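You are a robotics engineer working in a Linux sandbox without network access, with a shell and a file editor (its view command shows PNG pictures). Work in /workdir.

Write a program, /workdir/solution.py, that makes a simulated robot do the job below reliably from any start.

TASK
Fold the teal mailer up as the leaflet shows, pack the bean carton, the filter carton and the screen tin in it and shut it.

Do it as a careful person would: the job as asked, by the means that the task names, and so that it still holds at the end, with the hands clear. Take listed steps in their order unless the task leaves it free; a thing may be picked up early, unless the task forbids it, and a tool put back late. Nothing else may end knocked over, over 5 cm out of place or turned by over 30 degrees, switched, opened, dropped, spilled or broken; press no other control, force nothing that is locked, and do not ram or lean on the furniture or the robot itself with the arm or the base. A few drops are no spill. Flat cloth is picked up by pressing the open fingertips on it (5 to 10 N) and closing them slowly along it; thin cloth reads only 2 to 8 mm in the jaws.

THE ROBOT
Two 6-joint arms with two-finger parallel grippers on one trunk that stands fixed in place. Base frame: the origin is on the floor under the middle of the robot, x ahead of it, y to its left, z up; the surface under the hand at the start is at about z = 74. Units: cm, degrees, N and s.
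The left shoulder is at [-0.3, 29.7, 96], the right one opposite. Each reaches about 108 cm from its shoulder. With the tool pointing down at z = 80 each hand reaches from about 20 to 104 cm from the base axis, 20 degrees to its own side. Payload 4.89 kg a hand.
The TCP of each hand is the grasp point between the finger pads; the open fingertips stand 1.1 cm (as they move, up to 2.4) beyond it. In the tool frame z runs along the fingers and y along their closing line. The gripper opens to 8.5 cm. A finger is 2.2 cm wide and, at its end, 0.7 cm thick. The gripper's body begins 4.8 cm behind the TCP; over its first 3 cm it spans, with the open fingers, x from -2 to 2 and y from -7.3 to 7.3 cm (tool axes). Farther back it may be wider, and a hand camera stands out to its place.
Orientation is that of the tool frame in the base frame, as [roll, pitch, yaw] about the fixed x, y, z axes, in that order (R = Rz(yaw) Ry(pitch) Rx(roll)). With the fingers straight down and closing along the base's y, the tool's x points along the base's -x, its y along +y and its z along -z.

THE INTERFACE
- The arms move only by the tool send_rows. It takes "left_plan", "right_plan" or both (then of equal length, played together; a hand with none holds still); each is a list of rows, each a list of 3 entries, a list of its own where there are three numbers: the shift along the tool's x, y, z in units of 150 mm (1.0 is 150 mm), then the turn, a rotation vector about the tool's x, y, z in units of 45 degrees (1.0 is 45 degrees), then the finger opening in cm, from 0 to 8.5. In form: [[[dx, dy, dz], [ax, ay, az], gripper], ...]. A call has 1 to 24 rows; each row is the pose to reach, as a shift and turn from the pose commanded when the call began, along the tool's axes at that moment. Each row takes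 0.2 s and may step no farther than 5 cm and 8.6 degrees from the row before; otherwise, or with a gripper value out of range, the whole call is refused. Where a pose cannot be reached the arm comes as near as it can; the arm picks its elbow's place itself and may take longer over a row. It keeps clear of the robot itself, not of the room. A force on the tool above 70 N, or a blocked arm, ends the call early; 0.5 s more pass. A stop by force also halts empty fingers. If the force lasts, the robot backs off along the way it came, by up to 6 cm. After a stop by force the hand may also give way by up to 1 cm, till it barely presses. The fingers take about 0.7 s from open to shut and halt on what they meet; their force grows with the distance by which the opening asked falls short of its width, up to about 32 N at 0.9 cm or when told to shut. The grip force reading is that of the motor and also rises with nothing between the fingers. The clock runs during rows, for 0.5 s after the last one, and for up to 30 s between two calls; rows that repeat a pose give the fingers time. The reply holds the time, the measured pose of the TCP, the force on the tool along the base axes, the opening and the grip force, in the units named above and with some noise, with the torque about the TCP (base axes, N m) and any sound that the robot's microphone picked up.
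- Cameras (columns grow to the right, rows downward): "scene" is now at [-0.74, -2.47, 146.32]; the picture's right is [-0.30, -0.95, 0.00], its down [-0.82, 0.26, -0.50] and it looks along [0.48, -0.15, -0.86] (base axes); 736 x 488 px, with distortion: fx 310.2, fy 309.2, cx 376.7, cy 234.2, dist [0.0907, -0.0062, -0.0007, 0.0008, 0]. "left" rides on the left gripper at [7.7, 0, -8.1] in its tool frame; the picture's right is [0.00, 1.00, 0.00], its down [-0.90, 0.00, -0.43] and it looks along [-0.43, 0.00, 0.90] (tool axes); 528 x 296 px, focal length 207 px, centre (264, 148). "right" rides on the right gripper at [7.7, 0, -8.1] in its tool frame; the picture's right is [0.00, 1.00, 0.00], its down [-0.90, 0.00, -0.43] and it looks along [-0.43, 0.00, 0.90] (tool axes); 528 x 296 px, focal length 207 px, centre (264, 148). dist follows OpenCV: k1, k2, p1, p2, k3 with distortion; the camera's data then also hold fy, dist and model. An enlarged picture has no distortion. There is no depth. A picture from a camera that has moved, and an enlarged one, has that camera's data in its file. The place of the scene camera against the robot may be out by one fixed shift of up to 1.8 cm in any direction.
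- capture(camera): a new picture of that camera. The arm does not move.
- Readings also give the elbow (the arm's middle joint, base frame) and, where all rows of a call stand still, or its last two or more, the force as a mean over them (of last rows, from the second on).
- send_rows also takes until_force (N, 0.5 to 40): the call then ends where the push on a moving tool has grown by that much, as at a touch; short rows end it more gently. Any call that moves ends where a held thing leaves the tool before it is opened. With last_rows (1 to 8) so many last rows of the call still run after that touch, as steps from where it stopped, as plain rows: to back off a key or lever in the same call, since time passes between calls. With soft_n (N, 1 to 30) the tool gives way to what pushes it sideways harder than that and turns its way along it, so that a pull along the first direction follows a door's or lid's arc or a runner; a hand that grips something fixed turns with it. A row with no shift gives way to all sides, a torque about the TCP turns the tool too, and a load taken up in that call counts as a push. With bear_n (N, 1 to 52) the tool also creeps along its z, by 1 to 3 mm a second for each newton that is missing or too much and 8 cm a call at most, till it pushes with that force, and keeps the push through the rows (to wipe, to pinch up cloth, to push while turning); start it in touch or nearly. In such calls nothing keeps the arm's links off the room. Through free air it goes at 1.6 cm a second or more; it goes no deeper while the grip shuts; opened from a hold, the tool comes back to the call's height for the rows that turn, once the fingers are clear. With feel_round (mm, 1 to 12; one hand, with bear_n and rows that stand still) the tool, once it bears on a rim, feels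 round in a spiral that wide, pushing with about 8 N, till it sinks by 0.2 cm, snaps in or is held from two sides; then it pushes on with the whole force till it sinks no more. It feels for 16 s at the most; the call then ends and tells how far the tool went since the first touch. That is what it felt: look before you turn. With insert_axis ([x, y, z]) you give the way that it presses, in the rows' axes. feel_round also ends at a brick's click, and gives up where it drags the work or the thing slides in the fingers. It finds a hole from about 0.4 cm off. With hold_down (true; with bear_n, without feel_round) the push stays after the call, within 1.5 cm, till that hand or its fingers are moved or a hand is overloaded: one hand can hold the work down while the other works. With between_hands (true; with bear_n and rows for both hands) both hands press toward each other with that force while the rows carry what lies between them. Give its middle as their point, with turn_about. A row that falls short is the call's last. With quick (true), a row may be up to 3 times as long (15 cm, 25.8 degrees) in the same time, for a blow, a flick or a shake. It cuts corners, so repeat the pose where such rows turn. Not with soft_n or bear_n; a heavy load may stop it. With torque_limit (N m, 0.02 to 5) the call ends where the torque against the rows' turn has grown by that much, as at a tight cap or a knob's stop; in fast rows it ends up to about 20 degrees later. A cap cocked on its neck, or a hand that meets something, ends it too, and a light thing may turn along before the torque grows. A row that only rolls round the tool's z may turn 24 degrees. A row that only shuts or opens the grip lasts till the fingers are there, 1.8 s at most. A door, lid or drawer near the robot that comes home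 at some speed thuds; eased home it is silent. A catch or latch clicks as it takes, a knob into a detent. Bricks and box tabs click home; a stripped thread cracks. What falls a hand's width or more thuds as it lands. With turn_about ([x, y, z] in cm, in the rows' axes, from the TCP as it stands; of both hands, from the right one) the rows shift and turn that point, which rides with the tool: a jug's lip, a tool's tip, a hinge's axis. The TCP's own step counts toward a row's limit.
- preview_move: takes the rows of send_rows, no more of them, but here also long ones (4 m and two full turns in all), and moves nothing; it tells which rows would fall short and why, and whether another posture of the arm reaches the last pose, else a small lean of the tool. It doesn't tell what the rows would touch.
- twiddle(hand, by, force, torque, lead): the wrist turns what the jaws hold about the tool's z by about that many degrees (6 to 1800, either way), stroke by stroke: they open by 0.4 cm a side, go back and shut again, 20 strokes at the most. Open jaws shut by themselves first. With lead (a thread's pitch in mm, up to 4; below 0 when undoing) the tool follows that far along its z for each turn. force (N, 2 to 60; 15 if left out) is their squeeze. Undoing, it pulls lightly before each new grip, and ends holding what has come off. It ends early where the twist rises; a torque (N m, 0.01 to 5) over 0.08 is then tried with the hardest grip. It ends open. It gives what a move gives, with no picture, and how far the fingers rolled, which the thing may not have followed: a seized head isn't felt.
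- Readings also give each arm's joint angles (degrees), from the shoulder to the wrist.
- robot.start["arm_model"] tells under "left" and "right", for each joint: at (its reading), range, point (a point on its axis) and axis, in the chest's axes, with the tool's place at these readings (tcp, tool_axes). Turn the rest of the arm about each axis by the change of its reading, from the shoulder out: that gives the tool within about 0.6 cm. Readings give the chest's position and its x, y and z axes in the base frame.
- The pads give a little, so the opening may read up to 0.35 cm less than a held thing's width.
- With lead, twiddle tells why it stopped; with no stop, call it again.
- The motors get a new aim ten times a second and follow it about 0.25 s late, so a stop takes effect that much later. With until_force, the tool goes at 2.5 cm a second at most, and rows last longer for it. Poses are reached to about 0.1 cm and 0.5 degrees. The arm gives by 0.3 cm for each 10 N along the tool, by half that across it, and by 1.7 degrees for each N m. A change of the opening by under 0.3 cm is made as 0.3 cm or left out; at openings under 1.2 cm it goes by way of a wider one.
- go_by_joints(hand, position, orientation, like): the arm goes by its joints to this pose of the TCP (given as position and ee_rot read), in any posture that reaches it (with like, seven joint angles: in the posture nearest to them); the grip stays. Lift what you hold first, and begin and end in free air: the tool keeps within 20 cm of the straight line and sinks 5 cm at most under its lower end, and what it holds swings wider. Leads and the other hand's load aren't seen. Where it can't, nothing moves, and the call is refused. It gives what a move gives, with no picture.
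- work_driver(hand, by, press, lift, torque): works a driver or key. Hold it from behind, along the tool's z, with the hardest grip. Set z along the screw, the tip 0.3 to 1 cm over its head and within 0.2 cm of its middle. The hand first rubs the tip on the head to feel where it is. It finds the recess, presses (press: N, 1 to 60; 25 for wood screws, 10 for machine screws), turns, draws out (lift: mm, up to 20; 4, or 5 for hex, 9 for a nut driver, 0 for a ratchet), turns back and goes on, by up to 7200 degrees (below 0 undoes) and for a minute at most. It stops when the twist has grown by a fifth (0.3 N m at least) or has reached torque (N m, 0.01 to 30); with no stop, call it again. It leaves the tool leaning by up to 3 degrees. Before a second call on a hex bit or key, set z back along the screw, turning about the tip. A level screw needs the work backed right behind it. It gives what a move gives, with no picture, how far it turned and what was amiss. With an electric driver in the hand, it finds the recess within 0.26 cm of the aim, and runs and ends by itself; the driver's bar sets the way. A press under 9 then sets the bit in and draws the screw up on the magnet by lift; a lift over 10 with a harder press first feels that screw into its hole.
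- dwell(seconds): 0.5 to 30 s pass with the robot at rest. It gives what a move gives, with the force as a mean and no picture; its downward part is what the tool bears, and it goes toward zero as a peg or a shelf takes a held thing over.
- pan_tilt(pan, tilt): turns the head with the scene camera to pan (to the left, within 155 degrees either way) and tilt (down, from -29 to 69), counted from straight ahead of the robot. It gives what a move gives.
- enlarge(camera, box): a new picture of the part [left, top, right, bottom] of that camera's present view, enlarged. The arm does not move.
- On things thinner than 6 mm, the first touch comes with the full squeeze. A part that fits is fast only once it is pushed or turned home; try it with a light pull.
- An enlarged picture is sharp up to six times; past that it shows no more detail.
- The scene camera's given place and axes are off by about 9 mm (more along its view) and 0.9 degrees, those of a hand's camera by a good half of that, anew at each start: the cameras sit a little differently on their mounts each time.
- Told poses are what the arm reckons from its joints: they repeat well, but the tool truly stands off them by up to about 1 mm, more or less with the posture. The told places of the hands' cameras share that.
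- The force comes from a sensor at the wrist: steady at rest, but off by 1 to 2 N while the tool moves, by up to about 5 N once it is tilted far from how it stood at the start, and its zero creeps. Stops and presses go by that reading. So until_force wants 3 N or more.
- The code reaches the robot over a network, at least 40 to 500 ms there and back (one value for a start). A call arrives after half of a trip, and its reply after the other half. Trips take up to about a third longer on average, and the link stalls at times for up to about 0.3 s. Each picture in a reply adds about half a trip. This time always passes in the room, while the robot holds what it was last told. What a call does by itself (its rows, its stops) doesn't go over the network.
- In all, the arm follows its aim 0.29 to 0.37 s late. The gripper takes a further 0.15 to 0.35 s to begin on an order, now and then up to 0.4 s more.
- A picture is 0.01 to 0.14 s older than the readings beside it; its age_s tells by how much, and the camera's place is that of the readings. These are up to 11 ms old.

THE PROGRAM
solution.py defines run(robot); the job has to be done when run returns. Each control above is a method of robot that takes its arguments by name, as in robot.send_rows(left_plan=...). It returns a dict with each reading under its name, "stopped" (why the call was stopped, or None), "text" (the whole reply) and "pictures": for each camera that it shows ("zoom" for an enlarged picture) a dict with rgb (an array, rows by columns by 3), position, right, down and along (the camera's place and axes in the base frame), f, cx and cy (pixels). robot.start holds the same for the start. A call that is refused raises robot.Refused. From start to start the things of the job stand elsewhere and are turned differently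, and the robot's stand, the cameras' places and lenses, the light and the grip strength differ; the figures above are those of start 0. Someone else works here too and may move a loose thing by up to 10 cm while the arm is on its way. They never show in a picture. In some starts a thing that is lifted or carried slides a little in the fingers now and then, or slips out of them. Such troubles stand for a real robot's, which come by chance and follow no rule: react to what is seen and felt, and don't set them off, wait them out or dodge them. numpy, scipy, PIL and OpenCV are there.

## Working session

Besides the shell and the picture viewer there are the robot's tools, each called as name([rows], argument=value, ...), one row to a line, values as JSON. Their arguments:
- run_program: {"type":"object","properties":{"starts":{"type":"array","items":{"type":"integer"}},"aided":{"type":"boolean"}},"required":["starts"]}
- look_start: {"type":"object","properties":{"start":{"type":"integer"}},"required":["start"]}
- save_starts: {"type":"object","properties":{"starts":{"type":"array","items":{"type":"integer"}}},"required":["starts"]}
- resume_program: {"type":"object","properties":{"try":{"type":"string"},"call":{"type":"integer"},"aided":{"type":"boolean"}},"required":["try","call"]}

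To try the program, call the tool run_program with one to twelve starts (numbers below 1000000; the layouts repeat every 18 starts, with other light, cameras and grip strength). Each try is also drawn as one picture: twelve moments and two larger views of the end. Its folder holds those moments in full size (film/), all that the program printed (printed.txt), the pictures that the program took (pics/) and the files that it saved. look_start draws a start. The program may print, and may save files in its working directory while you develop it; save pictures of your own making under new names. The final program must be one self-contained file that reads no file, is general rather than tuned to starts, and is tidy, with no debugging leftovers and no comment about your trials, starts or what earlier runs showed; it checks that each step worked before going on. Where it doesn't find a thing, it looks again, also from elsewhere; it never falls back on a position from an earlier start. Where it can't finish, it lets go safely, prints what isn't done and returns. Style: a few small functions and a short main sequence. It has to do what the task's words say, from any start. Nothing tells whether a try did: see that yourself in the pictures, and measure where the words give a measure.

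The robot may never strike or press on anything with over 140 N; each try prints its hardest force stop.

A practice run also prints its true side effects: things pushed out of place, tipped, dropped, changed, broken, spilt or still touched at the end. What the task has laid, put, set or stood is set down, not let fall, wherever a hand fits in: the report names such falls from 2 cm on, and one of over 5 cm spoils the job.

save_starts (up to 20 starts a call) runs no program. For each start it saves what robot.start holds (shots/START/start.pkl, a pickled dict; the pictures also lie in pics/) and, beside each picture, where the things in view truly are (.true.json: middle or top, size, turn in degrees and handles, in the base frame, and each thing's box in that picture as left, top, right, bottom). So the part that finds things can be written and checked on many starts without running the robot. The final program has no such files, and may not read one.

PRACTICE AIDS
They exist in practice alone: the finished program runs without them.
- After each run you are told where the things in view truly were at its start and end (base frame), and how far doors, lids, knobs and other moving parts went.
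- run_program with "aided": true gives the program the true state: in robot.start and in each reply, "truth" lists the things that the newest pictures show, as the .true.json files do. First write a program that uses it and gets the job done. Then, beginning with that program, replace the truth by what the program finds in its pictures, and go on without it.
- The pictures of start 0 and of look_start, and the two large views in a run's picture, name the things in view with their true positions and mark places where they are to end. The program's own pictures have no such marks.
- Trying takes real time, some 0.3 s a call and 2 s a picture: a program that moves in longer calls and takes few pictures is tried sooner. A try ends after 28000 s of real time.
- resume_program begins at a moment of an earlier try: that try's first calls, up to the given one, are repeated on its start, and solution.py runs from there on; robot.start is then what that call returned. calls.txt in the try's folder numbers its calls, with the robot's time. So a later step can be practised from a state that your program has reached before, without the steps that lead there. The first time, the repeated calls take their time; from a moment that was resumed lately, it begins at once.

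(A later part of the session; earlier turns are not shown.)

```bash
cd /workdir; cat src/b_things.py src/c_eyes.py
```

```text
# ---------------------------------------------------------------- the things

Shape = namedtuple('Shape', 'colour solids')
Item = namedtuple('Item', 'name width height half_turn shape')


def panel(*half):
    """A panel of the flat blank that lies across its middle line."""
    return [prism(list(half) + mirrored(half), 0.3)]


def panels(*outline):
    """A left panel of the flat blank and its twin on the right."""
    return [prism(outline, 0.3), prism(mirrored(outline), 0.3)]


EAR = [(6.2, 9.5), (12.9, 9.5), (12.8, 12.3), (11.3, 14.8), (6.2, 14.8)]
STRIPS = panels((-6, 9.8), (6, 9.8), (6, 17.1), (-6, 17.1)) + panels((-5.55, 17.1), (5.55, 17.1), (5.25, 24.7), (-5.25, 24.7))
FRONT = panel((-13.1, 9.5), (-5.9, 9.5)) + panels(*[(-x, y) for x, y in EAR])
BACK = (panel((5.9, 8.7), (24.67, 8.7)) + panel((24.67, 8), (30, 8), (31.1, 6.5)) + panels(*EAR)
        + panels((13.5, 8.7), (23.9, 8.7), (21.6, 14.8), (18.3, 14.9), (16.6, 14), (14.4, 11.6)))

# The parts of the mailer whose pose is certain at each stage.
BLANK = Shape('teal', FRONT + STRIPS + BACK)
FRONT_UP = Shape('teal', STRIPS + BACK)
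WALLS_UP = Shape('teal', STRIPS)
BOX = Shape('teal', [np.array([(x, y, z) for x, z in ((-5.95, 0), (5.95, 0), (-5.7, 7.4), (5.9, 7.4)) for y in (-9.82, 9.82)])])
ONE_SIDE_UP = Shape('teal', STRIPS[::2] + BOX.solids)

DISC = [(2.8 * cos(a), 2.8 * sin(a)) for a in range(0, 360, 20)]
ITEMS = (Item('bean carton', 5.5, 1.9, 90, Shape('red', [block(9.5, 5.5, 1.9)])),
         Item('filter carton', 5.2, 1.7, 90, Shape('yellow', [block(7.5, 5.2, 1.7)])),
         Item('screen tin', 5.6, 1.7, 0, Shape('blue', [prism(DISC, 1.7)])))


# ---------------------------------------------------------------- seeing

WOOD = vec(180, 130, 78)
MOUNT_ERROR = {'scene': (2.0, 1.0), 'left': (0.5, 0.5), 'right': (0.5, 0.5)}
# Tests on log(red / green) and log(blue / green) of a balanced picture.
COLOURS = {'teal': lambda r, b: (r < 0.02) & (b < -0.1) & (b > -0.7),
           'red': lambda r, b: r + 0.36 * b > 0.32,
           'yellow': lambda r, b: (r + 0.36 * b < 0.05) & (b < -0.58) & (r > -0.2),
           'blue': lambda r, b: (b > -0.14) & ((r > -0.33) | (b > 0.15)) & (r < 0.4)}


def white_balance(rgb):
    """Channel gains that give the table's wood its standard colour."""
    hsv = cv2.cvtColor(np.float32(rgb) / 255, cv2.COLOR_RGB2HSV)
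    wood = rgb[(hsv[..., 0] > 15) & (hsv[..., 0] < 65) & (hsv[..., 1] > 0.3) & (hsv[..., 2] > 0.1)]
    return WOOD / np.median(wood, axis=0) if len(wood) else np.ones(3)


class View:
    """A picture with its camera; mount is that camera's error (shift and turn, in its own axes)."""

    def __init__(self, camera, picture, mount, gains):
        self.camera, self.picture, self.mount = camera, picture, mount
        self.axes = np.column_stack([picture[name] for name in ('right', 'down', 'along')])
        rgb = cv2.GaussianBlur(np.float32(picture['rgb'] * gains), (0, 0), 1.0) + 4
        chroma = np.log(rgb[..., 0] / rgb[..., 1]), np.log(rgb[..., 2] / rgb[..., 1])
        self.masks = {name: np.pad(np.int8(test(*chroma) & (rgb.max(-1) > 25)) * 2 - 1, 1) for name, test in COLOURS.items()}

    def project(self, points, mount=None):
        """Pixels of the points, and the pixels that a centimetre spans there."""
        pic, mount = self.picture, self.mount if mount is None else mount
        seen = ((points - pic['position']) @ self.axes - mount[:3]) @ Rotation.from_rotvec(mount[3:], degrees=True).as_matrix()
        depth = np.maximum(seen[..., 2:], 1.0)
        flat = seen[..., :2] / depth
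        r2 = np.minimum((flat ** 2).sum(-1, keepdims=True), 4.0)
        k1, k2 = pic.get('dist', (0, 0))[:2]
        focal = vec(pic['f'], pic.get('fy', pic['f']))
        return vec(pic['cx'], pic['cy']) + focal * flat * (1 + k1 * r2 + k2 * r2 ** 2), pic['f'] / depth

    def shows(self, colour, pixels):
        """1 where a pixel has the colour, -1 where it has another, 0 outside the picture."""
        mask = self.masks[colour]
        column, row = (np.clip(pixels[..., i] + 1, 0, mask.shape[1 - i] - 1).astype(int) for i in (0, 1))
        return mask[row, column]

    def outline(self, shape, place, spacing):
        """Points of the shape along its outline in this view, and the outward directions in the picture."""
        points, normals = [np.zeros((0, 3))], [np.zeros((0, 2))]
        for solid in shape.solids:
            pixels = self.project(placed(solid, place))[0]
            hull = cv2.convexHull(np.float32(pixels), returnPoints=False).ravel()
            for a, b in zip(hull, np.roll(hull, -1)):
                count = int(round(np.linalg.norm(solid[b] - solid[a]) / spacing))
                along = unit(pixels[b] - pixels[a])
                points.append(solid[a] + np.outer(np.arange(count) + 0.5, solid[b] - solid[a]) / max(count, 1))
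                normals.append(np.tile((along[1], -along[0]), (count, 1)))
        return np.vstack(points), np.vstack(normals)

    def edges(self, shape, place, within):
        """Outline points that have an edge of the shape's colour near them, with that edge's pixel and normal."""
        points, normals = self.outline(shape, place, 0.6)
        pixels, scale = self.project(placed(points, place))
        span = normals * np.maximum(within * scale, 2.5)
        profile = self.shows(shape.colour, pixels[:, None] + np.linspace(-1, 1, 41)[:, None] * span[:, None])
        good = (profile[:, :5] > 0).all(1) & (profile[:, -5:] < 0).all(1) & ((np.diff(profile) != 0).sum(1) == 1)
        return points[good], (pixels + profile.mean(1, keepdims=True) * span)[good], normals[good]

    def misfit(self, edges, place, mount=None):
        points, found, normals = edges
        pixels, scale = self.project(placed(points, place), mount)
        return ((pixels - found) / scale * normals).sum(1)


def search(views, shape, guess, span, turn_span, turn_step):
    """The place near the guess at which most of the shape's outline is seen, to the centimetre."""
    shifts = np.array([(x, y, 0) for x in range(-span, span + 1) for y in range(-span, span + 1)], float)
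    best = (-1, guess)
    for yaw in np.arange(-turn_span, turn_span + 1, turn_step):
        place, score = guess + vec(0, 0, 0, yaw), np.zeros(len(shifts))
        for view in views:
            points, normals = view.outline(shape, place, 1.2)
            pixels, scale = view.project(placed(points, place) + shifts[:, None])
            step = 0.8 * scale * normals
            score += ((view.shows(shape.colour, pixels - step) > 0) & (view.shows(shape.colour, pixels + step) < 0)).sum(1)
        if score.max() > best[0]:
            near_best = shifts[score >= 0.95 * score.max()]
            top = shifts[score.argmax()]
            best = (score.max(), place + np.r_[near_best[np.abs(near_best - top).max(1) <= 1].mean(0), 0])
    return best[1]


def refine(views, shape, place, slack=(2, 2, 0.001, 6), calibrate=(), passes=(1.4, 0.9, 0.6)):
    """Fit the place, and the mounts of the cameras to calibrate, to the edges in the views.

    Returns the place and the length of outline that the views confirm.
    """
    mounts = {view.camera: view.mount for view in views}
    start = np.concatenate([place, *[np.zeros(6) for _ in calibrate]])
    spread = np.concatenate([slack, *[np.repeat(MOUNT_ERROR[camera], 3) for camera in calibrate]])

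    def misfits(state):
        trial = dict(zip(calibrate, state[4:].reshape(-1, 6)))
        return np.concatenate([view.misfit(found, state[:4], trial.get(view.camera)) for view, found in zip(views, edges)])

    state = np.concatenate([place, *[mounts[camera] for camera in calibrate]])
    for within in passes:
        edges = [view.edges(shape, state[:4], within) for view in views]
        state = least_squares(lambda s: np.r_[np.arcsinh(misfits(s) / (0.2 * within)), (s - start) / spread], state, loss='soft_l1').x
        for camera, mount in zip(calibrate, state[4:].reshape(-1, 6)):
            mounts[camera][:] = mount
    return state[:4], 0.6 * (np.abs(misfits(state)) < 0.25).sum()
```

```bash
cd /workdir; cat src/d_rig.py src/g_main.py src/z_debug.py
```

```text
# ---------------------------------------------------------------- the robot

class Rig:
    """The hands and the cameras. Poses go in and come out in the mailer's frame."""

    def __init__(self, robot):
        self.robot, self.last, self.clicks = robot, robot.start, 0
        self.place, self.shape = vec(0, 0, TABLE, 0), BLANK
        self.mounts, self.gains, self.scene = {camera: np.zeros(6) for camera in MOUNT_ERROR}, {}, None
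        self.told = {hand: self.measured(hand, float(np.clip(self.gap(hand), 0, 8.5))) for hand in SIDE}

    def call(self, control, **arguments):
        self.last = {**self.last, **getattr(self.robot, control)(**arguments)}
        self.clicks += sum(line.count('click') for line in self.last['text'].split('\n') if line.startswith('heard'))
        trace(self, control, arguments)  # DBG
        return self.last

    def measured(self, hand, gap):
        axes = Rotation.from_euler('xyz', self.last[hand + '_ee_rot'], degrees=True).as_matrix()
        return Pose(vec(*self.last[hand + '_position']), axes, gap)

    def sync(self, hand):
        self.told[hand] = self.measured(hand, self.told[hand].gap)

    def to_base(self, pose):
        return Pose(placed(pose.at, self.place), turn(Z, self.place[3]) @ pose.axes, pose.gap)

    def from_base(self, pose):
        back = turn(Z, -self.place[3])
        return Pose(back @ (pose.at - self.place[:3]), back @ pose.axes, pose.gap)

    def now(self, hand):
        return self.from_base(self.told[hand])

    def gap(self, hand):
        return self.last[hand + '_finger_gap']

    def force(self, hand):
        return turn(Z, -self.place[3]) @ self.last[hand + '_wrist_force']

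    def rows(self, paths, step):
        """The paths cut into short steps: (index of the key pose aimed at, {hand: pose in the base frame})."""
        rows, here = [], {hand: self.told[hand] for hand in paths}
        for index, keys in enumerate(zip(*paths.values())):
            there = {hand: self.to_base(key) for hand, key in zip(paths, keys)}
            shifts = {hand: there[hand].at - here[hand].at for hand in paths}
            turns = {hand: Rotation.from_matrix(here[hand].axes.T @ there[hand].axes).as_rotvec() for hand in paths}
            count = int(max(max(np.linalg.norm(shifts[hand]) / step, np.linalg.norm(turns[hand]) / 0.135) for hand in paths)) + 1
            for part in np.arange(1, count + 1) / count:
                rows.append((index, {hand: Pose(here[hand].at + part * shifts[hand],
                                                here[hand].axes @ Rotation.from_rotvec(part * turns[hand]).as_matrix(),
                                                there[hand].gap) for hand in paths}))
            here = there
        return rows

    def row(self, hand, pose):
        at, axes, _ = self.told[hand]
        spin = Rotation.from_matrix(axes.T @ pose.axes).as_rotvec(degrees=True)
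        return [(axes.T @ (pose.at - at) / 15).tolist(), (spin / 45).tolist(), float(pose.gap)]

    def play(self, paths, step=4.0, **options):
        """Move the hands through their key poses. Tells whether a touch or a lost load ended the move."""
        rows = self.rows(paths, step)
        for first in range(0, len(rows), 24):
            part = rows[first:first + 24]
            why = self.call('send_rows', **{hand + '_plan': [self.row(hand, row[hand]) for _, row in part] for hand in paths}, **options)['stopped']
            number = re.search(r'row (\d+)', why or '')
            index, reached = part[min(int(number.group(1)), len(part)) - 1 if number else -1]
            self.told.update(reached)
            for hand in paths:
                strayed = np.linalg.norm(self.told[hand].at - self.last[hand + '_position']) > 0.3
                if why or 'bear_n' in options or strayed and np.linalg.norm(self.force(hand)) < 2.5:
                    self.sync(hand)
            if 'out of reach' in self.last['text']:
                for hand in paths:
                    self.sync(hand)
                raise Missed('a pose is out of reach')
            if why and 'left the tool' in why:
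                return self.play({hand: keys[index:] for hand, keys in paths.items()}, step, **options)
            if why:
                need('until_force' in options and 'as was asked' in why, why)
                return True
        return False

    def go(self, hand, *keys, **options):
        return self.play({hand: keys}, **options)

    def shift(self, hand, by, **options):
        return self.go(hand, moved(self.now(hand), by), **options)

    def grip(self, hand, gap):
        """Open or shut the fingers and return the opening that they come to."""
        self.go(hand, opened(self.now(hand), gap))
        self.shift(hand, 0)
        return self.gap(hand)

    def wait(self, seconds):
        self.call('dwell', seconds=seconds)

    def view(self, camera, picture):
        if camera not in self.gains:
            self.gains[camera] = white_balance(picture['rgb'])
        return View(camera, picture, self.mounts[camera], self.gains[camera])

    def look(self, camera):
        return self.view(camera, self.call('capture', camera=camera)['pictures'][camera])

    def zoom(self, middle, radius):
        """The scene camera's view of what lies within the radius about a point of the base frame."""
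        size = vec(*self.scene.picture['rgb'].shape[1::-1])
        pixel, scale = self.scene.project(middle[:3])
        half = size / 2 * min(1.0, 2 * radius * scale[0] / size[1])
        pixel = np.clip(pixel, half, size - half)
        box = [int(edge) for edge in (*(pixel - half), *(pixel + half))]
        return self.view('scene', self.call('enlarge', camera='scene', box=box)['pictures']['zoom'])


def watching(hand, height=28.0):
    """Beside the mailer, with the hand's camera turned toward it."""
    return tips_at((2, 19 * SIDE[hand], height), aim(-Z, SIDE[hand] * Y), 6.0)


def stand_clear(rig):
    """Let go, draw both hands back the way they point and bring them beside the mailer."""
    for hand in SIDE:
        if rig.now(hand).at[2] < 20:
            with suppress(Missed):
                let_go(rig, hand, min(8.5, rig.gap(hand) + 2.0))
    with suppress(Missed):
        rig.play({hand: [watching(hand)] for hand in SIDE})


def let_go(rig, hand, gap=3.0, back=9.0):
    rig.go(hand, opened(rig.now(hand), gap))
    rig.go(hand, backed(rig.now(hand), back))


def survey(rig):
    """Find the flat blank and calibrate all three cameras on it."""
    for pan in (None, 0, 25, -25):
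        if pan is not None:
            rig.call('pan_tilt', pan=pan, tilt=55)
        rig.mounts['scene'][:] = 0
        rig.scene = rig.look('scene')
        rig.place, seen = refine([rig.scene], BLANK, search([rig.scene], BLANK, vec(47, 12, TABLE, 0), 26, 42, 3), calibrate=['scene'])
        if seen > 110:
            break
    need(seen > 110, 'the flat mailer is not in sight')
    close_up, views = rig.zoom(placed(8 * X, rig.place), 30), []
    for poses in ({hand: tips_at((2, 17 * side, 30), DOWN, 8.5) for hand, side in SIDE.items()},
                  {hand: tips_at((10, 17 * side, 30), aim(-Z, side * Y), 8.5) for hand, side in SIDE.items()}):
        rig.play({hand: [pose] for hand, pose in poses.items()})
        views += [rig.look(hand) for hand in SIDE]
    place, _ = refine(views, BLANK, search(views, BLANK, rig.place, 4, 3, 3), calibrate=list(SIDE))
    rig.mounts['scene'][:3] += close_up.axes.T @ (place - rig.place)[:3]
    rig.place, seen = refine(views + [close_up], BLANK, place, calibrate=list(MOUNT_ERROR))
    note(rig, f'survey {rig.place} seen {seen:.0f} each {[round(refine([v], BLANK, rig.place)[1]) for v in views + [close_up]]} mounts {rig.mounts}', True)  # DBG
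    need(seen > 400, 'the views of the mailer disagree')


def find_mailer(rig):
    for hand in SIDE:
        rig.sync(hand)
    views = [rig.zoom(rig.place, 30)] + [rig.look(hand) for hand in SIDE]
    place, seen = refine(views, rig.shape, search(views, rig.shape, rig.place, 11, 15, 3))
    note(rig, f'mailer {place} seen {seen:.0f} each {[(q[0][[0, 1, 3]] - place[[0, 1, 3]], round(q[1])) for q in [refine([v], rig.shape, place) for v in views]]}', True)  # DBG
    need(seen > 35, 'the mailer is not in sight')
    rig.place = place


def come_over(rig, hand, pose):
    """Bring one hand behind its pose and the other beside the mailer, and see where the mailer is now."""
    rig.play({hand: [backed(pose, 14)], OTHER[hand]: [watching(OTHER[hand])]})
    find_mailer(rig)


def take_hold(rig, hand, pose, thickness, what):
    """Pinch a wall of the mailer, coming in along the fingers."""
    come_over(rig, hand, pose)
    rig.go(hand, backed(pose, 8), pose)
    need(abs(rig.grip(hand, 0) - thickness) < 0.6 * thickness, f'the fingers missed the {what}')


# ---------------------------------------------------------------- the job

def attempt(rig, step, *arguments):
    """Do a step; where it misses, stand clear and do it again."""
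    for tries_left in (2, 1, 0):
        note(rig, f'== {step.__name__} {arguments and getattr(arguments[0], "name", arguments[0])}', True)  # DBG
        try:
            return step(rig, *arguments)
        except Missed as why:
            note(rig, f'MISSED {why}', True)  # DBG
            if not tries_left:
                raise
            print(f'{why}: trying again')
            stand_clear(rig)


def run(robot):
    rig = Rig(robot)
    steps = [(survey,), (fold_front,), (fold_back,), (fold_ears, 'left'), (fold_ears, 'right'),
             (fold_right_side,), (fold_left_side,), (fold_tuck,), (fold_wing, 'left'), (fold_wing, 'right'),
             *[(pack, item) for item in ITEMS], (shut_lid,)]
    steps = resume(rig, steps)  # DBG
    try:
        for step in steps:
            attempt(rig, *step)
    except (Missed, robot.Refused) as why:
        print(f'The mailer is not packed and shut: {why}')
        stand_clear(rig)
    note(rig, 'END', True)  # DBG


# ---- development only
import json, sys
np.set_printoptions(precision=2, suppress=True, linewidth=250)
LOG = open('log.txt', 'w'); COUNT = [0]; KNOWN = {}
FIRST, LAST, STATE = 0, 99, None
def truth_of(r):
    t = r.get('truth', []); t = t['things'] if isinstance(t, dict) else t
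    return {th['name']: th for th in t}
def angles(r):
    t = truth_of(r); m = t.get('teal mailer', {})
    return ' '.join(f"{''.join(w[0] for w in n.split()[2:])}={th['now']:.0f}" for n, th in sorted(t.items()) if 'now' in th and 'mailer' in n and abs(th['now']) > 1.5) + (f" @{m['centre']} {m['yaw'] + 90:.0f} t{m.get('tilt')}" if m else '')
def trace(rig, control, arguments):
    COUNT[0] += 1; r = rig.last; f = sys._getframe(2)
    while f.f_code.co_name in ('play', 'go', 'shift', 'grip', 'wait', 'look', 'zoom', '<listcomp>'): f = f.f_back
    out = f"{COUNT[0]} t{r['time']:.0f} {f.f_code.co_name}:{f.f_lineno}"
    for h in SIDE:
        if h + '_plan' in arguments:
            p = rig.from_base(rig.measured(h, 0)); out += f" {h[0]} {p.at + p.axes[:, 2] * tip_reach(min(8.5, max(0, rig.gap(h))))} F{np.round(rig.force(h), 1)} g{rig.gap(h)}"
    if control != 'send_rows': out += f" {control} {arguments.get('camera', '')}"
    extra = [l[:150] for l in r['text'].split('\n') if not l.startswith(('left', 'right', 'chest', 'head', 'time')) and 'as was asked' not in l and control in ('send_rows', 'dwell') and l.strip()]
    print(out, 'TOUCH' if r['stopped'] and 'as was asked' in r['stopped'] else '', '|', angles(r), *(['!!', extra] if extra else []), file=LOG, flush=True)
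def note(rig, text, more=None):
    if isinstance(more, str) and more in truth_of(rig.last): th = truth_of(rig.last)[more]; text += f" true {th['centre']} {th['yaw']} t{th.get('tilt')}"
    print('#', COUNT[0], text, '|', angles(rig.last), file=LOG, flush=True)
    if text.startswith('=='): print('STATE', json.dumps(dict(call=COUNT[0], place=rig.place.tolist(), gaps={h: rig.told[h].gap for h in SIDE}, mounts={k: v.round(3).tolist() for k, v in rig.mounts.items()}, gains={k: v.round(3).tolist() for k, v in rig.gains.items()}, shape=[k for k, v in globals().items() if v is rig.shape][0])), file=LOG, flush=True)
def resume(rig, steps):
    if STATE:
        COUNT[0] = STATE['call']; rig.place = vec(*STATE['place']); rig.shape = globals()[STATE['shape']]
        rig.mounts = {k: vec(*v) for k, v in STATE['mounts'].items()}; rig.gains = {k: vec(*v) for k, v in STATE['gains'].items()}
        rig.told = {h: opened(rig.told[h], STATE['gaps'][h]) for h in SIDE}; rig.scene = rig.look('scene')
    return steps[FIRST:LAST]
```

```bash
cd /workdir; cat src/e_fold.py src/f_pack.py
```

```text
# ---------------------------------------------------------------- front and back wall

class Flap:
    """An edge of the flat blank that two open fingertips swing up about a crease."""

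    def __init__(self, hinge, spot, normal, gap, first):
        self.hinge, self.axis = vec(hinge, 0, 0.15), -np.sign(hinge) * Y
        self.spot, self.out, self.gap = vec(*spot, 0), unit(normal), gap
        self.along, self.apart = np.cross(self.out, Z), gap + 1.6
        self.first = first * np.sign(self.along[1])

    def pose(self, swing, slant, depth=0.0, inset=0.0, roll=0.0, yaw=0.0, on=0):
        """slant: lean from the card's normal; depth: tips past the edge; on: the finger meant (1 first, -1 second)."""
        facing = np.sign(self.out[0])
        upright = aim(-Z, -facing * self.out)
        axes = turn(self.along, -slant) @ turn(Z, -yaw * self.first) @ turn(self.out, -roll * self.first) @ upright
        aside = on * self.first * self.apart / 2
        point = self.spot + aside * self.along - inset * self.out - depth * (Z * cos(min(slant, 90)) + self.out * sin(min(slant, 90)))
        pose = tips_at(point, axes, self.gap, 1.1 * facing, aside * np.sign(upright[:, 1] @ self.along))
        return swung(pose, self.hinge, self.axis, swing)


FRONT_EDGE = Flap(-5.9, (-13.1, -5.3), -X, 5.0, 1)
WING_EDGE = Flap(5.9, (22.6, 12.05), (0.937, 0.35, 0), 3.2, -1)


def bear_down(rig, hand, force):
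    rig.shift(hand, -2 * Z, until_force=4)
    for _ in range(4):
        short = force - rig.force(hand)[2]
        if short > 3:
            rig.shift(hand, -min(0.5, short / 30) * Z)


def pin_floor(rig, hand, pose):
    come_over(rig, hand, moved(pose, vec(3, 4 * SIDE[hand], 3)))
    rig.go(hand, moved(pose, 7 * Z), moved(pose, 1.2 * Z))
    rig.shift(hand, -2.5 * Z, until_force=4)
    rig.go(hand, *[rig.now(hand)] * 8, bear_n=30, hold_down=True)


def unpin_floor(rig, hand):
    rig.shift(hand, 3.5 * Z)
    rig.sync(hand)
    rig.shift(hand, vec(3, 4 * SIDE[hand], 12))


def down_to_table(rig, hand, pose):
    """From just above the pose, feel for the table and stay a hair above it."""
    if rig.go(hand, moved(pose, -0.6 * Z), until_force=3):
        rig.shift(hand, 0.06 * Z)
    else:
        rig.go(hand, pose)


def lean_on(rig, hand, way, force):
    """Move that way till the fingers press on an edge with the force. Tells whether they met one."""
    rest = rig.force(hand)
    for distance in (1.8, 1.0):
        rig.shift(hand, distance * way, until_force=4)
        rig.shift(hand, 0.25 * way)
        push = (rest - rig.force(hand)) @ way
        if push > 3:
            rig.shift(hand, np.clip((force - push) / 25, -0.2, 0.2) * way)
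            return True
    return False


def get_under(rig, hand, flap, swing, force):
    """Lift the edge by the friction of one fingertip, then roll the other one in under it."""
    beside = flap.pose(0, 0, inset=-0.8, yaw=4, on=1)
    rig.go(hand, moved(beside, vec(0, 12 * SIDE[hand], 10) - 4 * flap.out), moved(beside, 3 * Z), moved(beside, 0.7 * Z))
    down_to_table(rig, hand, beside)
    if not lean_on(rig, hand, -flap.out, force):
        return
    give = force / 25
    offset = rig.now(hand).at - flap.pose(0, 0, inset=give, yaw=4, on=1).at
    note(rig, f'edge offset {offset}', True)  # DBG
    roll = np.degrees(1.2 / flap.apart)

    def lifted(angle, share=1.0, **twist):
        return moved(flap.pose(angle, angle, inset=share * give, **twist), offset)

    rig.go(hand, *[lifted(angle, yaw=4, on=1) for angle in np.linspace(0, swing, 6)[1:]])
    rig.go(hand, *[lifted(swing, yaw=y, roll=r * roll, on=1) for y, r in ((4, 0.33), (4, 0.67), (4, 1), (2, 1), (0, 1))],
           *[lifted(swing, 0.8, yaw=y, roll=r * roll, on=-1, depth=1.2) for y, r in ((-2, 1), (-4, 1), (-4, 0.5), (-4, 0))],
           lifted(swing, 0.6, on=-1, depth=1.2))


def crease(rig, hand, poses, what):
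    """Bend a wall far past upright and hold it there, so that it stays up."""
    rest = rig.force(hand)
    rig.go(hand, *poses)
    need(np.linalg.norm(rig.force(hand) - rest) > 4, f'the {what} did not come up')
    rig.wait(9)


def turn_blank(rig):
    """Square the blank up, with a hand in each notch between ear and wing, if its front lies under the left shoulder."""
    def in_notch(hand, y, z=0.0):
        return reflected(tips_at((13.9, y, z), aim(-Z, Y), 0), SIDE[hand])

    x, y, _ = placed(FRONT_EDGE.spot, rig.place)
    if x < 24 and y > 21:
        rig.play({hand: [in_notch(hand, 19, 14)] for hand in SIDE})
        find_mailer(rig)
        rig.play({hand: [in_notch(hand, 17.5, 0.7)] for hand in SIDE})
        for hand in SIDE:
            down_to_table(rig, hand, in_notch(hand, 17.5))
        poses = {hand: [in_notch(hand, 13.4, rig.now(hand).at[2] - tip_reach(0))] for hand in SIDE}
        rig.play(poses, step=1.0)
        rig.place = np.r_[rig.place[:3] + vec(1, -6, 0), 0]
        rig.play(poses, step=1.0)
        rig.play({hand: [in_notch(hand, 15, 2), in_notch(hand, 19, 14)] for hand in SIDE})


def fold_front(rig):
    def push(angle):
        return FRONT_EDGE.pose(angle, 1.15 * angle - 3, 1.5)

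    turn_blank(rig)
    pin_floor(rig, 'left', tips_at((2.5, 3.0, 0.3), lean(X, 35), 8.5, dx=-1.1))
    get_under(rig, 'right', FRONT_EDGE, 18, 9.5)
    rig.go('right', *map(push, (25, 32, 40, 50, 60, 70, 80, 90)))
    crease(rig, 'right', map(push, range(100, 151, 10)), 'front wall')
    rig.go('right', *map(push, (135, 120, 105, 90, 75)), moved(push(75), vec(0, -2, 4)), tips_at((-9, -16, 14), DOWN, 5.0))
    unpin_floor(rig, 'left')
    rig.shape = FRONT_UP


def behind_back(angle, radius=5.7, y=5.0):
    """Shut fingers on the outside of the back wall, which stands at that angle, or of the lid above it."""
    normal = vec(sin(angle), 0, -cos(angle))
    return against(vec(5.9 + radius * cos(angle), y, 0.15 + radius * sin(angle)) + 0.15 * normal, normal, lean(X, 52, Y), 0)


def fold_back(rig):
    """Raise lid and back wall by the edge of a wing, then slide down their outside to the wall."""
    pin_floor(rig, 'right', tips_at((-3.3, -1.5, 0.3), lean(-X, 14), 7.0, dx=1.1))
    get_under(rig, 'left', WING_EDGE, 7.5, 7.5)
    rig.go('left', *[WING_EDGE.pose(a, a + min(22, 1.5 * (a - 7.5)), 1.6, 0.1) for a in (12, 18, 25, 32, 40, 50, 60, 70, 80)])
    rig.go('left', WING_EDGE.pose(85, 115, 3.0), behind_back(85, 13, 10.5), behind_back(85, 11, 7), behind_back(85), behind_back(92))
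    crease(rig, 'left', map(behind_back, range(100, 151, 10)), 'back wall')
    rig.go('left', *map(behind_back, (135, 120, 105, 90, 70)), moved(behind_back(70), vec(2, 0, -2.5)),
           tips_at((11, 13, 3), lean(X + Y, 52, Y), 0), tips_at((11, 22, 8), lean(Y, 20, Y), 0), moved(watching('left', 20), 5 * Y))
    unpin_floor(rig, 'right')
    rig.shape = WALLS_UP


# ---------------------------------------------------------------- ears and side walls

def on_front_wall(side):
    return opened(tips_at((-5.9, 4.5 * side, 4.3), lean(side * Y, 25, side * Y), 0), 6.0)


def slide_into_reach(rig):
    """Slide the mailer, which one hand holds, to where both hands can work all round it."""
    x, y, z, yaw = rig.place
    forward = max(0, 46 - x)
    goal = vec(x + forward, max(y, min(y + forward / 2, 27)), z, np.clip(yaw, -7, 10))
    if np.abs(goal - rig.place).max() > 1:
        poses, rig.place = {hand: [rig.now(hand)] for hand in SIDE}, goal
        rig.play(poses, step=1.5)


def behind_ear(side, end, angle):
    """The inner finger on the ear of the back (end 1) or front (-1) wall, bent in by that angle.

    The back ear is pushed low down, or the wall would rise with it and dig it into the side strip.
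    """
    normal, along = vec(end * cos(angle), side * sin(angle), 0), vec(-end * sin(angle), side * cos(angle), 0)
    tilt, radius, height, gap = 0, 3.6, 4.0, 4.5
    if end > 0:
        tilt, radius, height, gap = (np.interp(angle, (30, 90, 105), values) for values in ((45, 10, 0), (4.4, 3.6, 3.6), (2.4, 3.6, 4.0), (0, 0, 4.5)))
    return against(vec(5.9 * end, 9.5 * side, height) + radius * along + 0.15 * normal, normal, lean(side * Y, tilt), gap, -side)


def fold_ear(rig, hand, end):
    side = SIDE[hand]
    first, last = behind_ear(side, end, -26), behind_ear(side, end, 70)
    rig.go(hand, moved(first, vec(0, 6 * side, 10)), moved(first, vec(0.8, 3.5 * side, 2)), first, *[behind_ear(side, end, angle) for angle in (0, 15, 30)])
    for angles in ((45,), (60, 75)):
        rig.go(hand, *[behind_ear(side, end, angle) for angle in angles])
        need(np.linalg.norm(rig.force(hand)) < 9, f'a {hand} ear jams')
    rig.go(hand, *[behind_ear(side, end, angle) for angle in (90, 105, 120, 135, 155)])
    rig.wait(7)
    rig.go(hand, *[behind_ear(side, end, angle) for angle in (130, 110, 90)], last, moved(last, vec(0, 3 * side, 8)))


def fold_ears(rig, hand):
    side = SIDE[hand]
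    take_hold(rig, OTHER[hand], on_front_wall(-side), 0.3, 'front wall')
    slide_into_reach(rig)
    for end in (1, -1):
        fold_ear(rig, hand, end)
    rig.go(hand, moved(watching(hand, 14), -2 * X))
    view = rig.look(hand)
    for end in (1, -1):
        behind = placed([(7.6 * end, y * side, 0) for y in (10, 10.6, 11.2)], rig.place)
        note(rig, f'ear check {view.shows("teal", view.project(behind)[0])}')  # DBG
        need(view.shows('teal', view.project(behind)[0]).sum() < 0, f'a {hand} ear still sticks out')
    let_go(rig, OTHER[hand], 4.0)


def under_strip(side, rise, roll=0.0, out=0.0):
    """Shut fingers under the end of the side strip, which rises at that angle from a floor rolled so far."""
    y, z = 19.6 * cos(roll) - 9.8 + 15.3 * cos(rise) + out, 19.6 * sin(roll) + 15.3 * sin(rise)
    return tips_at((-3.1, y * side, z), lean(side * Y, 25), 0, dy=-1.5 * side, dz=-2.7)


def on_strip(side, outer, top, inner, gap, tilt):
    """The inner finger on the inner wall, the strip's three creases being bent so far."""
    def way(angle):
        return vec(0, side * cos(angle), sin(angle))

    normal = way(outer + top + inner - 90)
    point = vec(-3.1, 9.8 * side, 0.15) + 7.34 * way(outer) + 0.66 * way(outer + top) + 4.5 * way(outer + top + inner)
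    return against(point + 0.15 * normal, normal, lean(side * Y, tilt), gap, -side)


def astride_side(side, height, gap):
    return opened(tips_at((-3.1, 9.47 * side, height), DOWN, 1.0), gap)


def raise_strip(rig, hand):
    """The other hand tips the mailer, so that this one gets under the strip and brings it up and over."""
    side, hold = SIDE[hand], rig.now(OTHER[hand])

    def tipped(roll):
        return swung(hold, (0, -9.8 * side, 0), side * X, roll)

    def under(roll):
        return under_strip(side, np.degrees(np.arcsin((34.9 * sin(9) - 19.6 * sin(roll)) / 15.3)), roll)

    beside, rolls = under_strip(side, 9, 9, 2.5), (7, 5, 3, 1, 0)
    rig.play({hand: [moved(beside, 12 * Z), beside, under_strip(side, 9, 9, 0.2)], OTHER[hand]: [hold, tipped(9), tipped(9)]}, step=3)
    rig.play({hand: [under(roll) for roll in rolls], OTHER[hand]: [tipped(roll) for roll in rolls]})
    rig.go(hand, *[under_strip(side, rise) for rise in (28, 36, 45, 55, 65)], on_strip(side, 78, 0, 0, 0, 25), on_strip(side, 90, 0, 0, 0, 22))
    bends = ((15, 0, 1.5, 20), (30, 0, 3, 18), (45, 0, 4.5, 16), (55, 10, 5.8, 14), (55, 25, 5.8, 12), (55, 35, 5.8, 10))
    rig.go(hand, *[on_strip(side, 90, *bend) for bend in bends])


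def lock_strip(rig, hand):
    """Bring the inner wall down, lift its tabs over the floor and press them into their slots."""
    side, heard = SIDE[hand], rig.clicks
    for bend in ((65, 40, 5.8, 8), (70, 50, 5.2, 5), (75, 60, 4.4, 0), (80, 67, 3.6, 0), (85, 73, 2.8, 0), (88, 81, 1.9, 0)):
        rig.go(hand, on_strip(side, 90, *bend))
    rig.go(hand, astride_side(side, 2.8, 1.2))
    rig.grip(hand, 0)
    for _ in range(5):
        if rig.gap(hand) > 1.15:
            rig.shift(hand, 0.45 * Z)
    need(0.7 < rig.gap(hand) <= 1.15, f'the {hand} inner wall is not down')
    for _ in range(3):
        rig.shift(hand, -2 * Z, until_force=4)
        rig.grip(hand, 2.2)
        rig.go(hand, astride_side(side, 3.3, 2.2))
        rig.grip(hand, 0)
        while rig.clicks < heard + 2 and rig.force(hand)[2] < 32 and rig.now(hand).at[2] > 4.0:
            rig.shift(hand, -0.22 * Z)
        if rig.clicks >= heard + 2:
            return rig.go(hand, astride_side(side, 3.3, 0))
    raise Missed(f'the {hand} tabs did not click home')


def on_lid(pose, wall, lid):
    """A pose at the flat lid, carried along as the back wall and the lid are bent by these angles."""
    return swung(swung(pose, (13.2, 0, 0.15), -Y, lid), (5.9, 0, 0.15), -Y, wall)


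def prop_lid(rig, hand):
    """Bring the back wall upright by the edge of a wing."""
    def prop(wall, lid):
        return reflected(on_lid(WING_EDGE.pose(0, wall + lid + 25, 2.0), wall, lid), side)

    side = SIDE[hand]
    first = prop(64, -38)
    rig.go(hand, tips_at((2, 22 * side, 22), DOWN, 3.2), moved(first, vec(0, 9 * side, 8)), moved(first, 7 * side * Y), first)
    rig.go(hand, *[prop(*angles) for angles in ((72, -30), (80, -25), (86, -24), (89, -23))], step=1.5)


def unprop_lid(rig, hand):
    last = rig.now(hand)
    rig.go(hand, moved(last, vec(3, 9 * SIDE[hand], 0)), moved(last, vec(0, 12 * SIDE[hand], 8)))


def fold_right_side(rig):
    take_hold(rig, 'left', on_front_wall(1), 0.3, 'front wall')
    prop_lid(rig, 'right')  # A sagging back wall would catch its ear on the top of the side wall.
    rig.wait(6)
    unprop_lid(rig, 'right')
    raise_strip(rig, 'right')
    let_go(rig, 'left', 4.0)
    prop_lid(rig, 'left')
    lock_strip(rig, 'right')
    unprop_lid(rig, 'left')
    let_go(rig, 'right', back=12)
    rig.shape = ONE_SIDE_UP


def fold_left_side(rig):
    take_hold(rig, 'right', astride_side(-1, 3.5, 3.5), 0.95, 'right wall')
    raise_strip(rig, 'left')
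    lock_strip(rig, 'left')
    for hand in SIDE:
        let_go(rig, hand, back=12)
    rig.shape = BOX


# ---------------------------------------------------------------- tuck flap and wings

LID = -29


def hold_side(rig, hand):
    take_hold(rig, hand, opened(tips_at((-2.0, 9.47 * SIDE[hand], 4.6), lean(-X, 15), 1.0), 3.5), 0.95, f'{hand} wall')


def on_tuck(bend, lid, gap):
    pose = opened(tips_at((27.4, 4.3, 0.15), aim(-X - Y, -X), 0), gap)
    return on_lid(swung(pose, (24.67, 0, 0.15), -Y, bend), 89.5, lid)


def fold_tuck(rig):
    hold_side(rig, 'right')
    first = on_tuck(0, LID, 7)
    rig.go('left', moved(backed(first, 7), vec(-8, 6, 5)), backed(first, 7), first)
    need(rig.grip('left', 0) > 0.15, 'the fingers missed the tuck flap')
    rig.go('left', *[on_tuck(bend, LID - bend / 7, 0) for bend in range(15, 121, 15)])
    rig.wait(5)
    rig.go('left', *[on_tuck(bend, LID - (bend - 65) / 4, 0) for bend in (105, 90, 70)])
    let_go(rig, 'left', back=7)
    let_go(rig, 'right')


def fold_wing(rig, hand):
    """Turn the wing in a pinch, then squeeze it toward the lid between the two fingers."""
    side = SIDE[hand]
    axes = aim(-side * Y * cos(30) - X * sin(30), -X)

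    def pinch(bend, gap):
        return on_lid(swung(opened(tips_at((19.0, 11.5 * side, 0.15), axes, 0), gap), (0, 8.7 * side, 0.15), side * X, bend), 89.5, LID)

    def push(bend, gap, off=0.0):
        normal = vec(0, side * sin(bend), -cos(bend))
        point = vec(19.8, side * (8.7 + 4.8 * cos(bend)), 0.15 + 4.8 * sin(bend)) + (0.15 + off) * normal
        return on_lid(against(point, normal, axes, gap, int(np.sign(axes[2, 1]))), 89.5, LID)

    def squeeze(gap):
        return on_lid(tips_at((19.8, 4.8 * side, gap / 2), axes, gap), 89.5, LID)

    hold_side(rig, OTHER[hand])
    first = backed(pinch(0, 6), 6.5)
    rig.go(hand, moved(first, vec(-5, 3 * side, 4)), first, pinch(0, 6))
    need(rig.grip(hand, 0) > 0.15, f'the fingers missed the {hand} wing')
    rig.go(hand, *[pinch(bend, 0) for bend in (*range(15, 106, 15), 90, 75, 60)])
    let_go(rig, hand, back=6)
    rig.go(hand, backed(pinch(30, 7), 8), push(55, 7.5, 3), *[push(bend, 7.5) for bend in (60, 75, 90)], push(110, 6.0), push(130, 4.2))
    rig.go(hand, squeeze(3.0), squeeze(1.6))
    rig.wait(7)
    rig.go(hand, push(130, 4.6), push(110, 6.5), push(90, 7.5), push(90, 7.5, 6))
    let_go(rig, OTHER[hand])


# ---------------------------------------------------------------- packing

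STACK = vec(0.6, 0, 0.3)
CARRY = 9.5


def find_item(rig, item, guess, span):
    views = [rig.zoom(guess, span + 6), rig.look('right')]
    place, seen = refine(views, item.shape, search(views, item.shape, guess, span, item.half_turn, 15), passes=(1.0, 0.7, 0.5))
    note(rig, f'{item.name} {place} seen {seen:.0f}', item.name)  # DBG
    return place if seen > 14 else None


def look_for(rig, item):
    """Look over the table to the right of the mailer, from several places if need be."""
    for x, y in ((0, -26), (14, -26), (-8, -36), (10, -40)):
        rig.go('right', tips_at((x, y, 26), DOWN, 8.5))
        place = find_item(rig, item, np.r_[placed((4, -26, 0), rig.place), rig.place[3]], 32)
        if place is not None:
            return place
    raise Missed(f'the {item.name} is not in sight')


def grasp_of(rig, item, place):
    """Fingers across the item's width, with the hand turned as little as may be."""
    yaw = (place[3] - rig.place[3] + 90) % 180 - 90 if item.half_turn else 0
    pose = tips_at(place[:3] + 0.3 * Z, turn(Z, rig.place[3] + yaw) @ DOWN, item.width)
    return opened(rig.from_base(pose), item.width + 1.4)


def pick_up(rig, item):
    place = look_for(rig, item)
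    for _ in range(4):
        rig.go('right', moved(grasp_of(rig, item, place), 9 * Z))
        earlier, place = place, find_item(rig, item, place, 13)
        need(place is not None, f'the {item.name} is out of sight')
        if np.linalg.norm((place - earlier)[:2]) < 2:
            break
    grasp = grasp_of(rig, item, place)
    rig.go('right', moved(grasp, 6 * Z), moved(grasp, 2.4 * Z))
    need(not rig.go('right', grasp, until_force=8), f'the fingers met something at the {item.name}')
    need(abs(rig.grip('right', item.width - 1) - item.width) < 0.6, f'the fingers missed the {item.name}')


def over_stack(item, height, x=STACK[0]):
    return opened(tips_at((x, 0, height + 0.3), DOWN, item.width), item.width - 1)


def seat_in_hand(rig, item):
    """How far the held item sits from where it was grasped."""
    need(rig.gap('right') > item.width - 0.6, f'the {item.name} slipped out of the fingers')
    expected = np.r_[rig.told['right'].at - (tip_reach(item.width) + 0.3) * Z, rig.place[3]]
    views = [rig.look('right')]
    place, seen = refine(views, item.shape, search(views, item.shape, expected, 3, 0, 1), slack=(2, 0.3, 0.5, 2), passes=(1.0, 0.6, 0.4))
    note(rig, f'in hand {turn(Z, -rig.place[3]) @ (place - expected)[:3]} {place[3] - expected[3]:.1f} seen {seen:.0f}', item.name)  # DBG
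    return turn(Z, -rig.place[3]) @ (place - expected)[:3] if seen > 8 else np.zeros(3)


def pack(rig, item):
    """Lay the item on the stack in the middle of the mailer, clear of the wings and the tuck flap."""
    height = STACK[2] + sum(below.height for below in ITEMS[:ITEMS.index(item)])
    rig.play({hand: [watching(hand)] for hand in SIDE})
    find_mailer(rig)
    pick_up(rig, item)
    lifted = moved(rig.now('right'), CARRY * Z)
    rig.go('right', lifted)
    rig.go('right', moved(over_stack(item, CARRY, -4), -20 * Y), over_stack(item, CARRY, -4))
    off = seat_in_hand(rig, item)
    rig.go('right', *[moved(over_stack(item, z), -off[0] * X) for z in (CARRY, 8.6)])
    rig.go('right', moved(over_stack(item, height - 0.8), -off[0] * X), until_force=4)
    need(rig.now('right').at[2] < over_stack(item, height + 1.5).at[2], f'the {item.name} did not go down into the mailer')
    need(rig.gap('right') > item.width - 0.6, f'the {item.name} slipped out of the fingers')
    rig.grip('right', item.width + 1.2)
    rig.go('right', opened(over_stack(item, CARRY - 1), item.width + 1.2), opened(over_stack(item, CARRY, -4), item.width + 1.2))
    goal = np.r_[placed((STACK[0], 0, height), rig.place), rig.place[3]]
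    place = find_item(rig, item, goal, 4)
    rig.go('right', opened(moved(over_stack(item, CARRY + 3, -4), -16 * Y), 8.5))
    need(place is not None, f'the {item.name} is not on the stack')


# ---------------------------------------------------------------- shutting

def astride_lid(angle, gap, bite=9.4, off=0.0):
    """Open fingers astride the lid's corner, the rear one on the lid's outside, that far from its hinge."""
    point = vec(5.9, 2.0, 7.45) + bite * vec(-sin(angle), 0, cos(angle)) + 0.15 * vec(cos(angle), 0, sin(angle))
    axes = lean(X, max(0, -angle), Y)
    return tips_at(point + (off - gap / 2) * np.cross(axes[:, 2], Y), axes, gap)


def tuck_held(angle, tuck):
    """As astride_lid, with the front finger bending the tuck flap in to that angle."""
    return astride_lid(angle, 3.87 * (sin(angle) + cos(angle) * np.tan(np.radians(180 - angle - tuck))) + 0.4, 7.6)


def shut_lid(rig):
    pin = tips_at((0, -9.95, 7.6), lean(-Y, 30, -Y), 8.0, dx=-0.5)
    come_over(rig, 'right', pin)
    rig.go('right', moved(pin, vec(0, -2, 5)), moved(pin, Z))
    bear_down(rig, 'right', 20)
    first = astride_lid(-28, 8.5, off=1.0)
    rig.go('left', backed(first, 11), first)
    rig.go('left', *[astride_lid(angle, 8.5) for angle in (-24, -15, -5, 5, 15, 25, 35, 42, 48)])
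    rig.go('left', astride_lid(48, 7), *[astride_lid(48, 6, bite) for bite in (9.4, 8.5, 7.6)])
    rig.go('left', tuck_held(48, 100), tuck_held(49, 113), tuck_held(50, 126))
    rig.shift('left', 0)
    for angle, tuck in ((56, 126), (62, 126), (68, 122)):
        rig.go('left', tuck_held(angle, tuck))
    rig.go('left', astride_lid(70, 5.5, 7.6), astride_lid(73, 7, 7.6))
    rig.go('left', astride_lid(80, 7, 7.6), astride_lid(86, 7, 7.6), until_force=15)
    bear_down(rig, 'left', 12)
    rig.wait(5)
    rig.shift('left', 9 * Z)
    rig.shift('right', vec(0, -4, 8))
    rig.play({hand: [moved(watching(hand, 16), 4 * SIDE[hand] * Y)] for hand in SIDE})
    rig.wait(3)
    find_mailer(rig)
```

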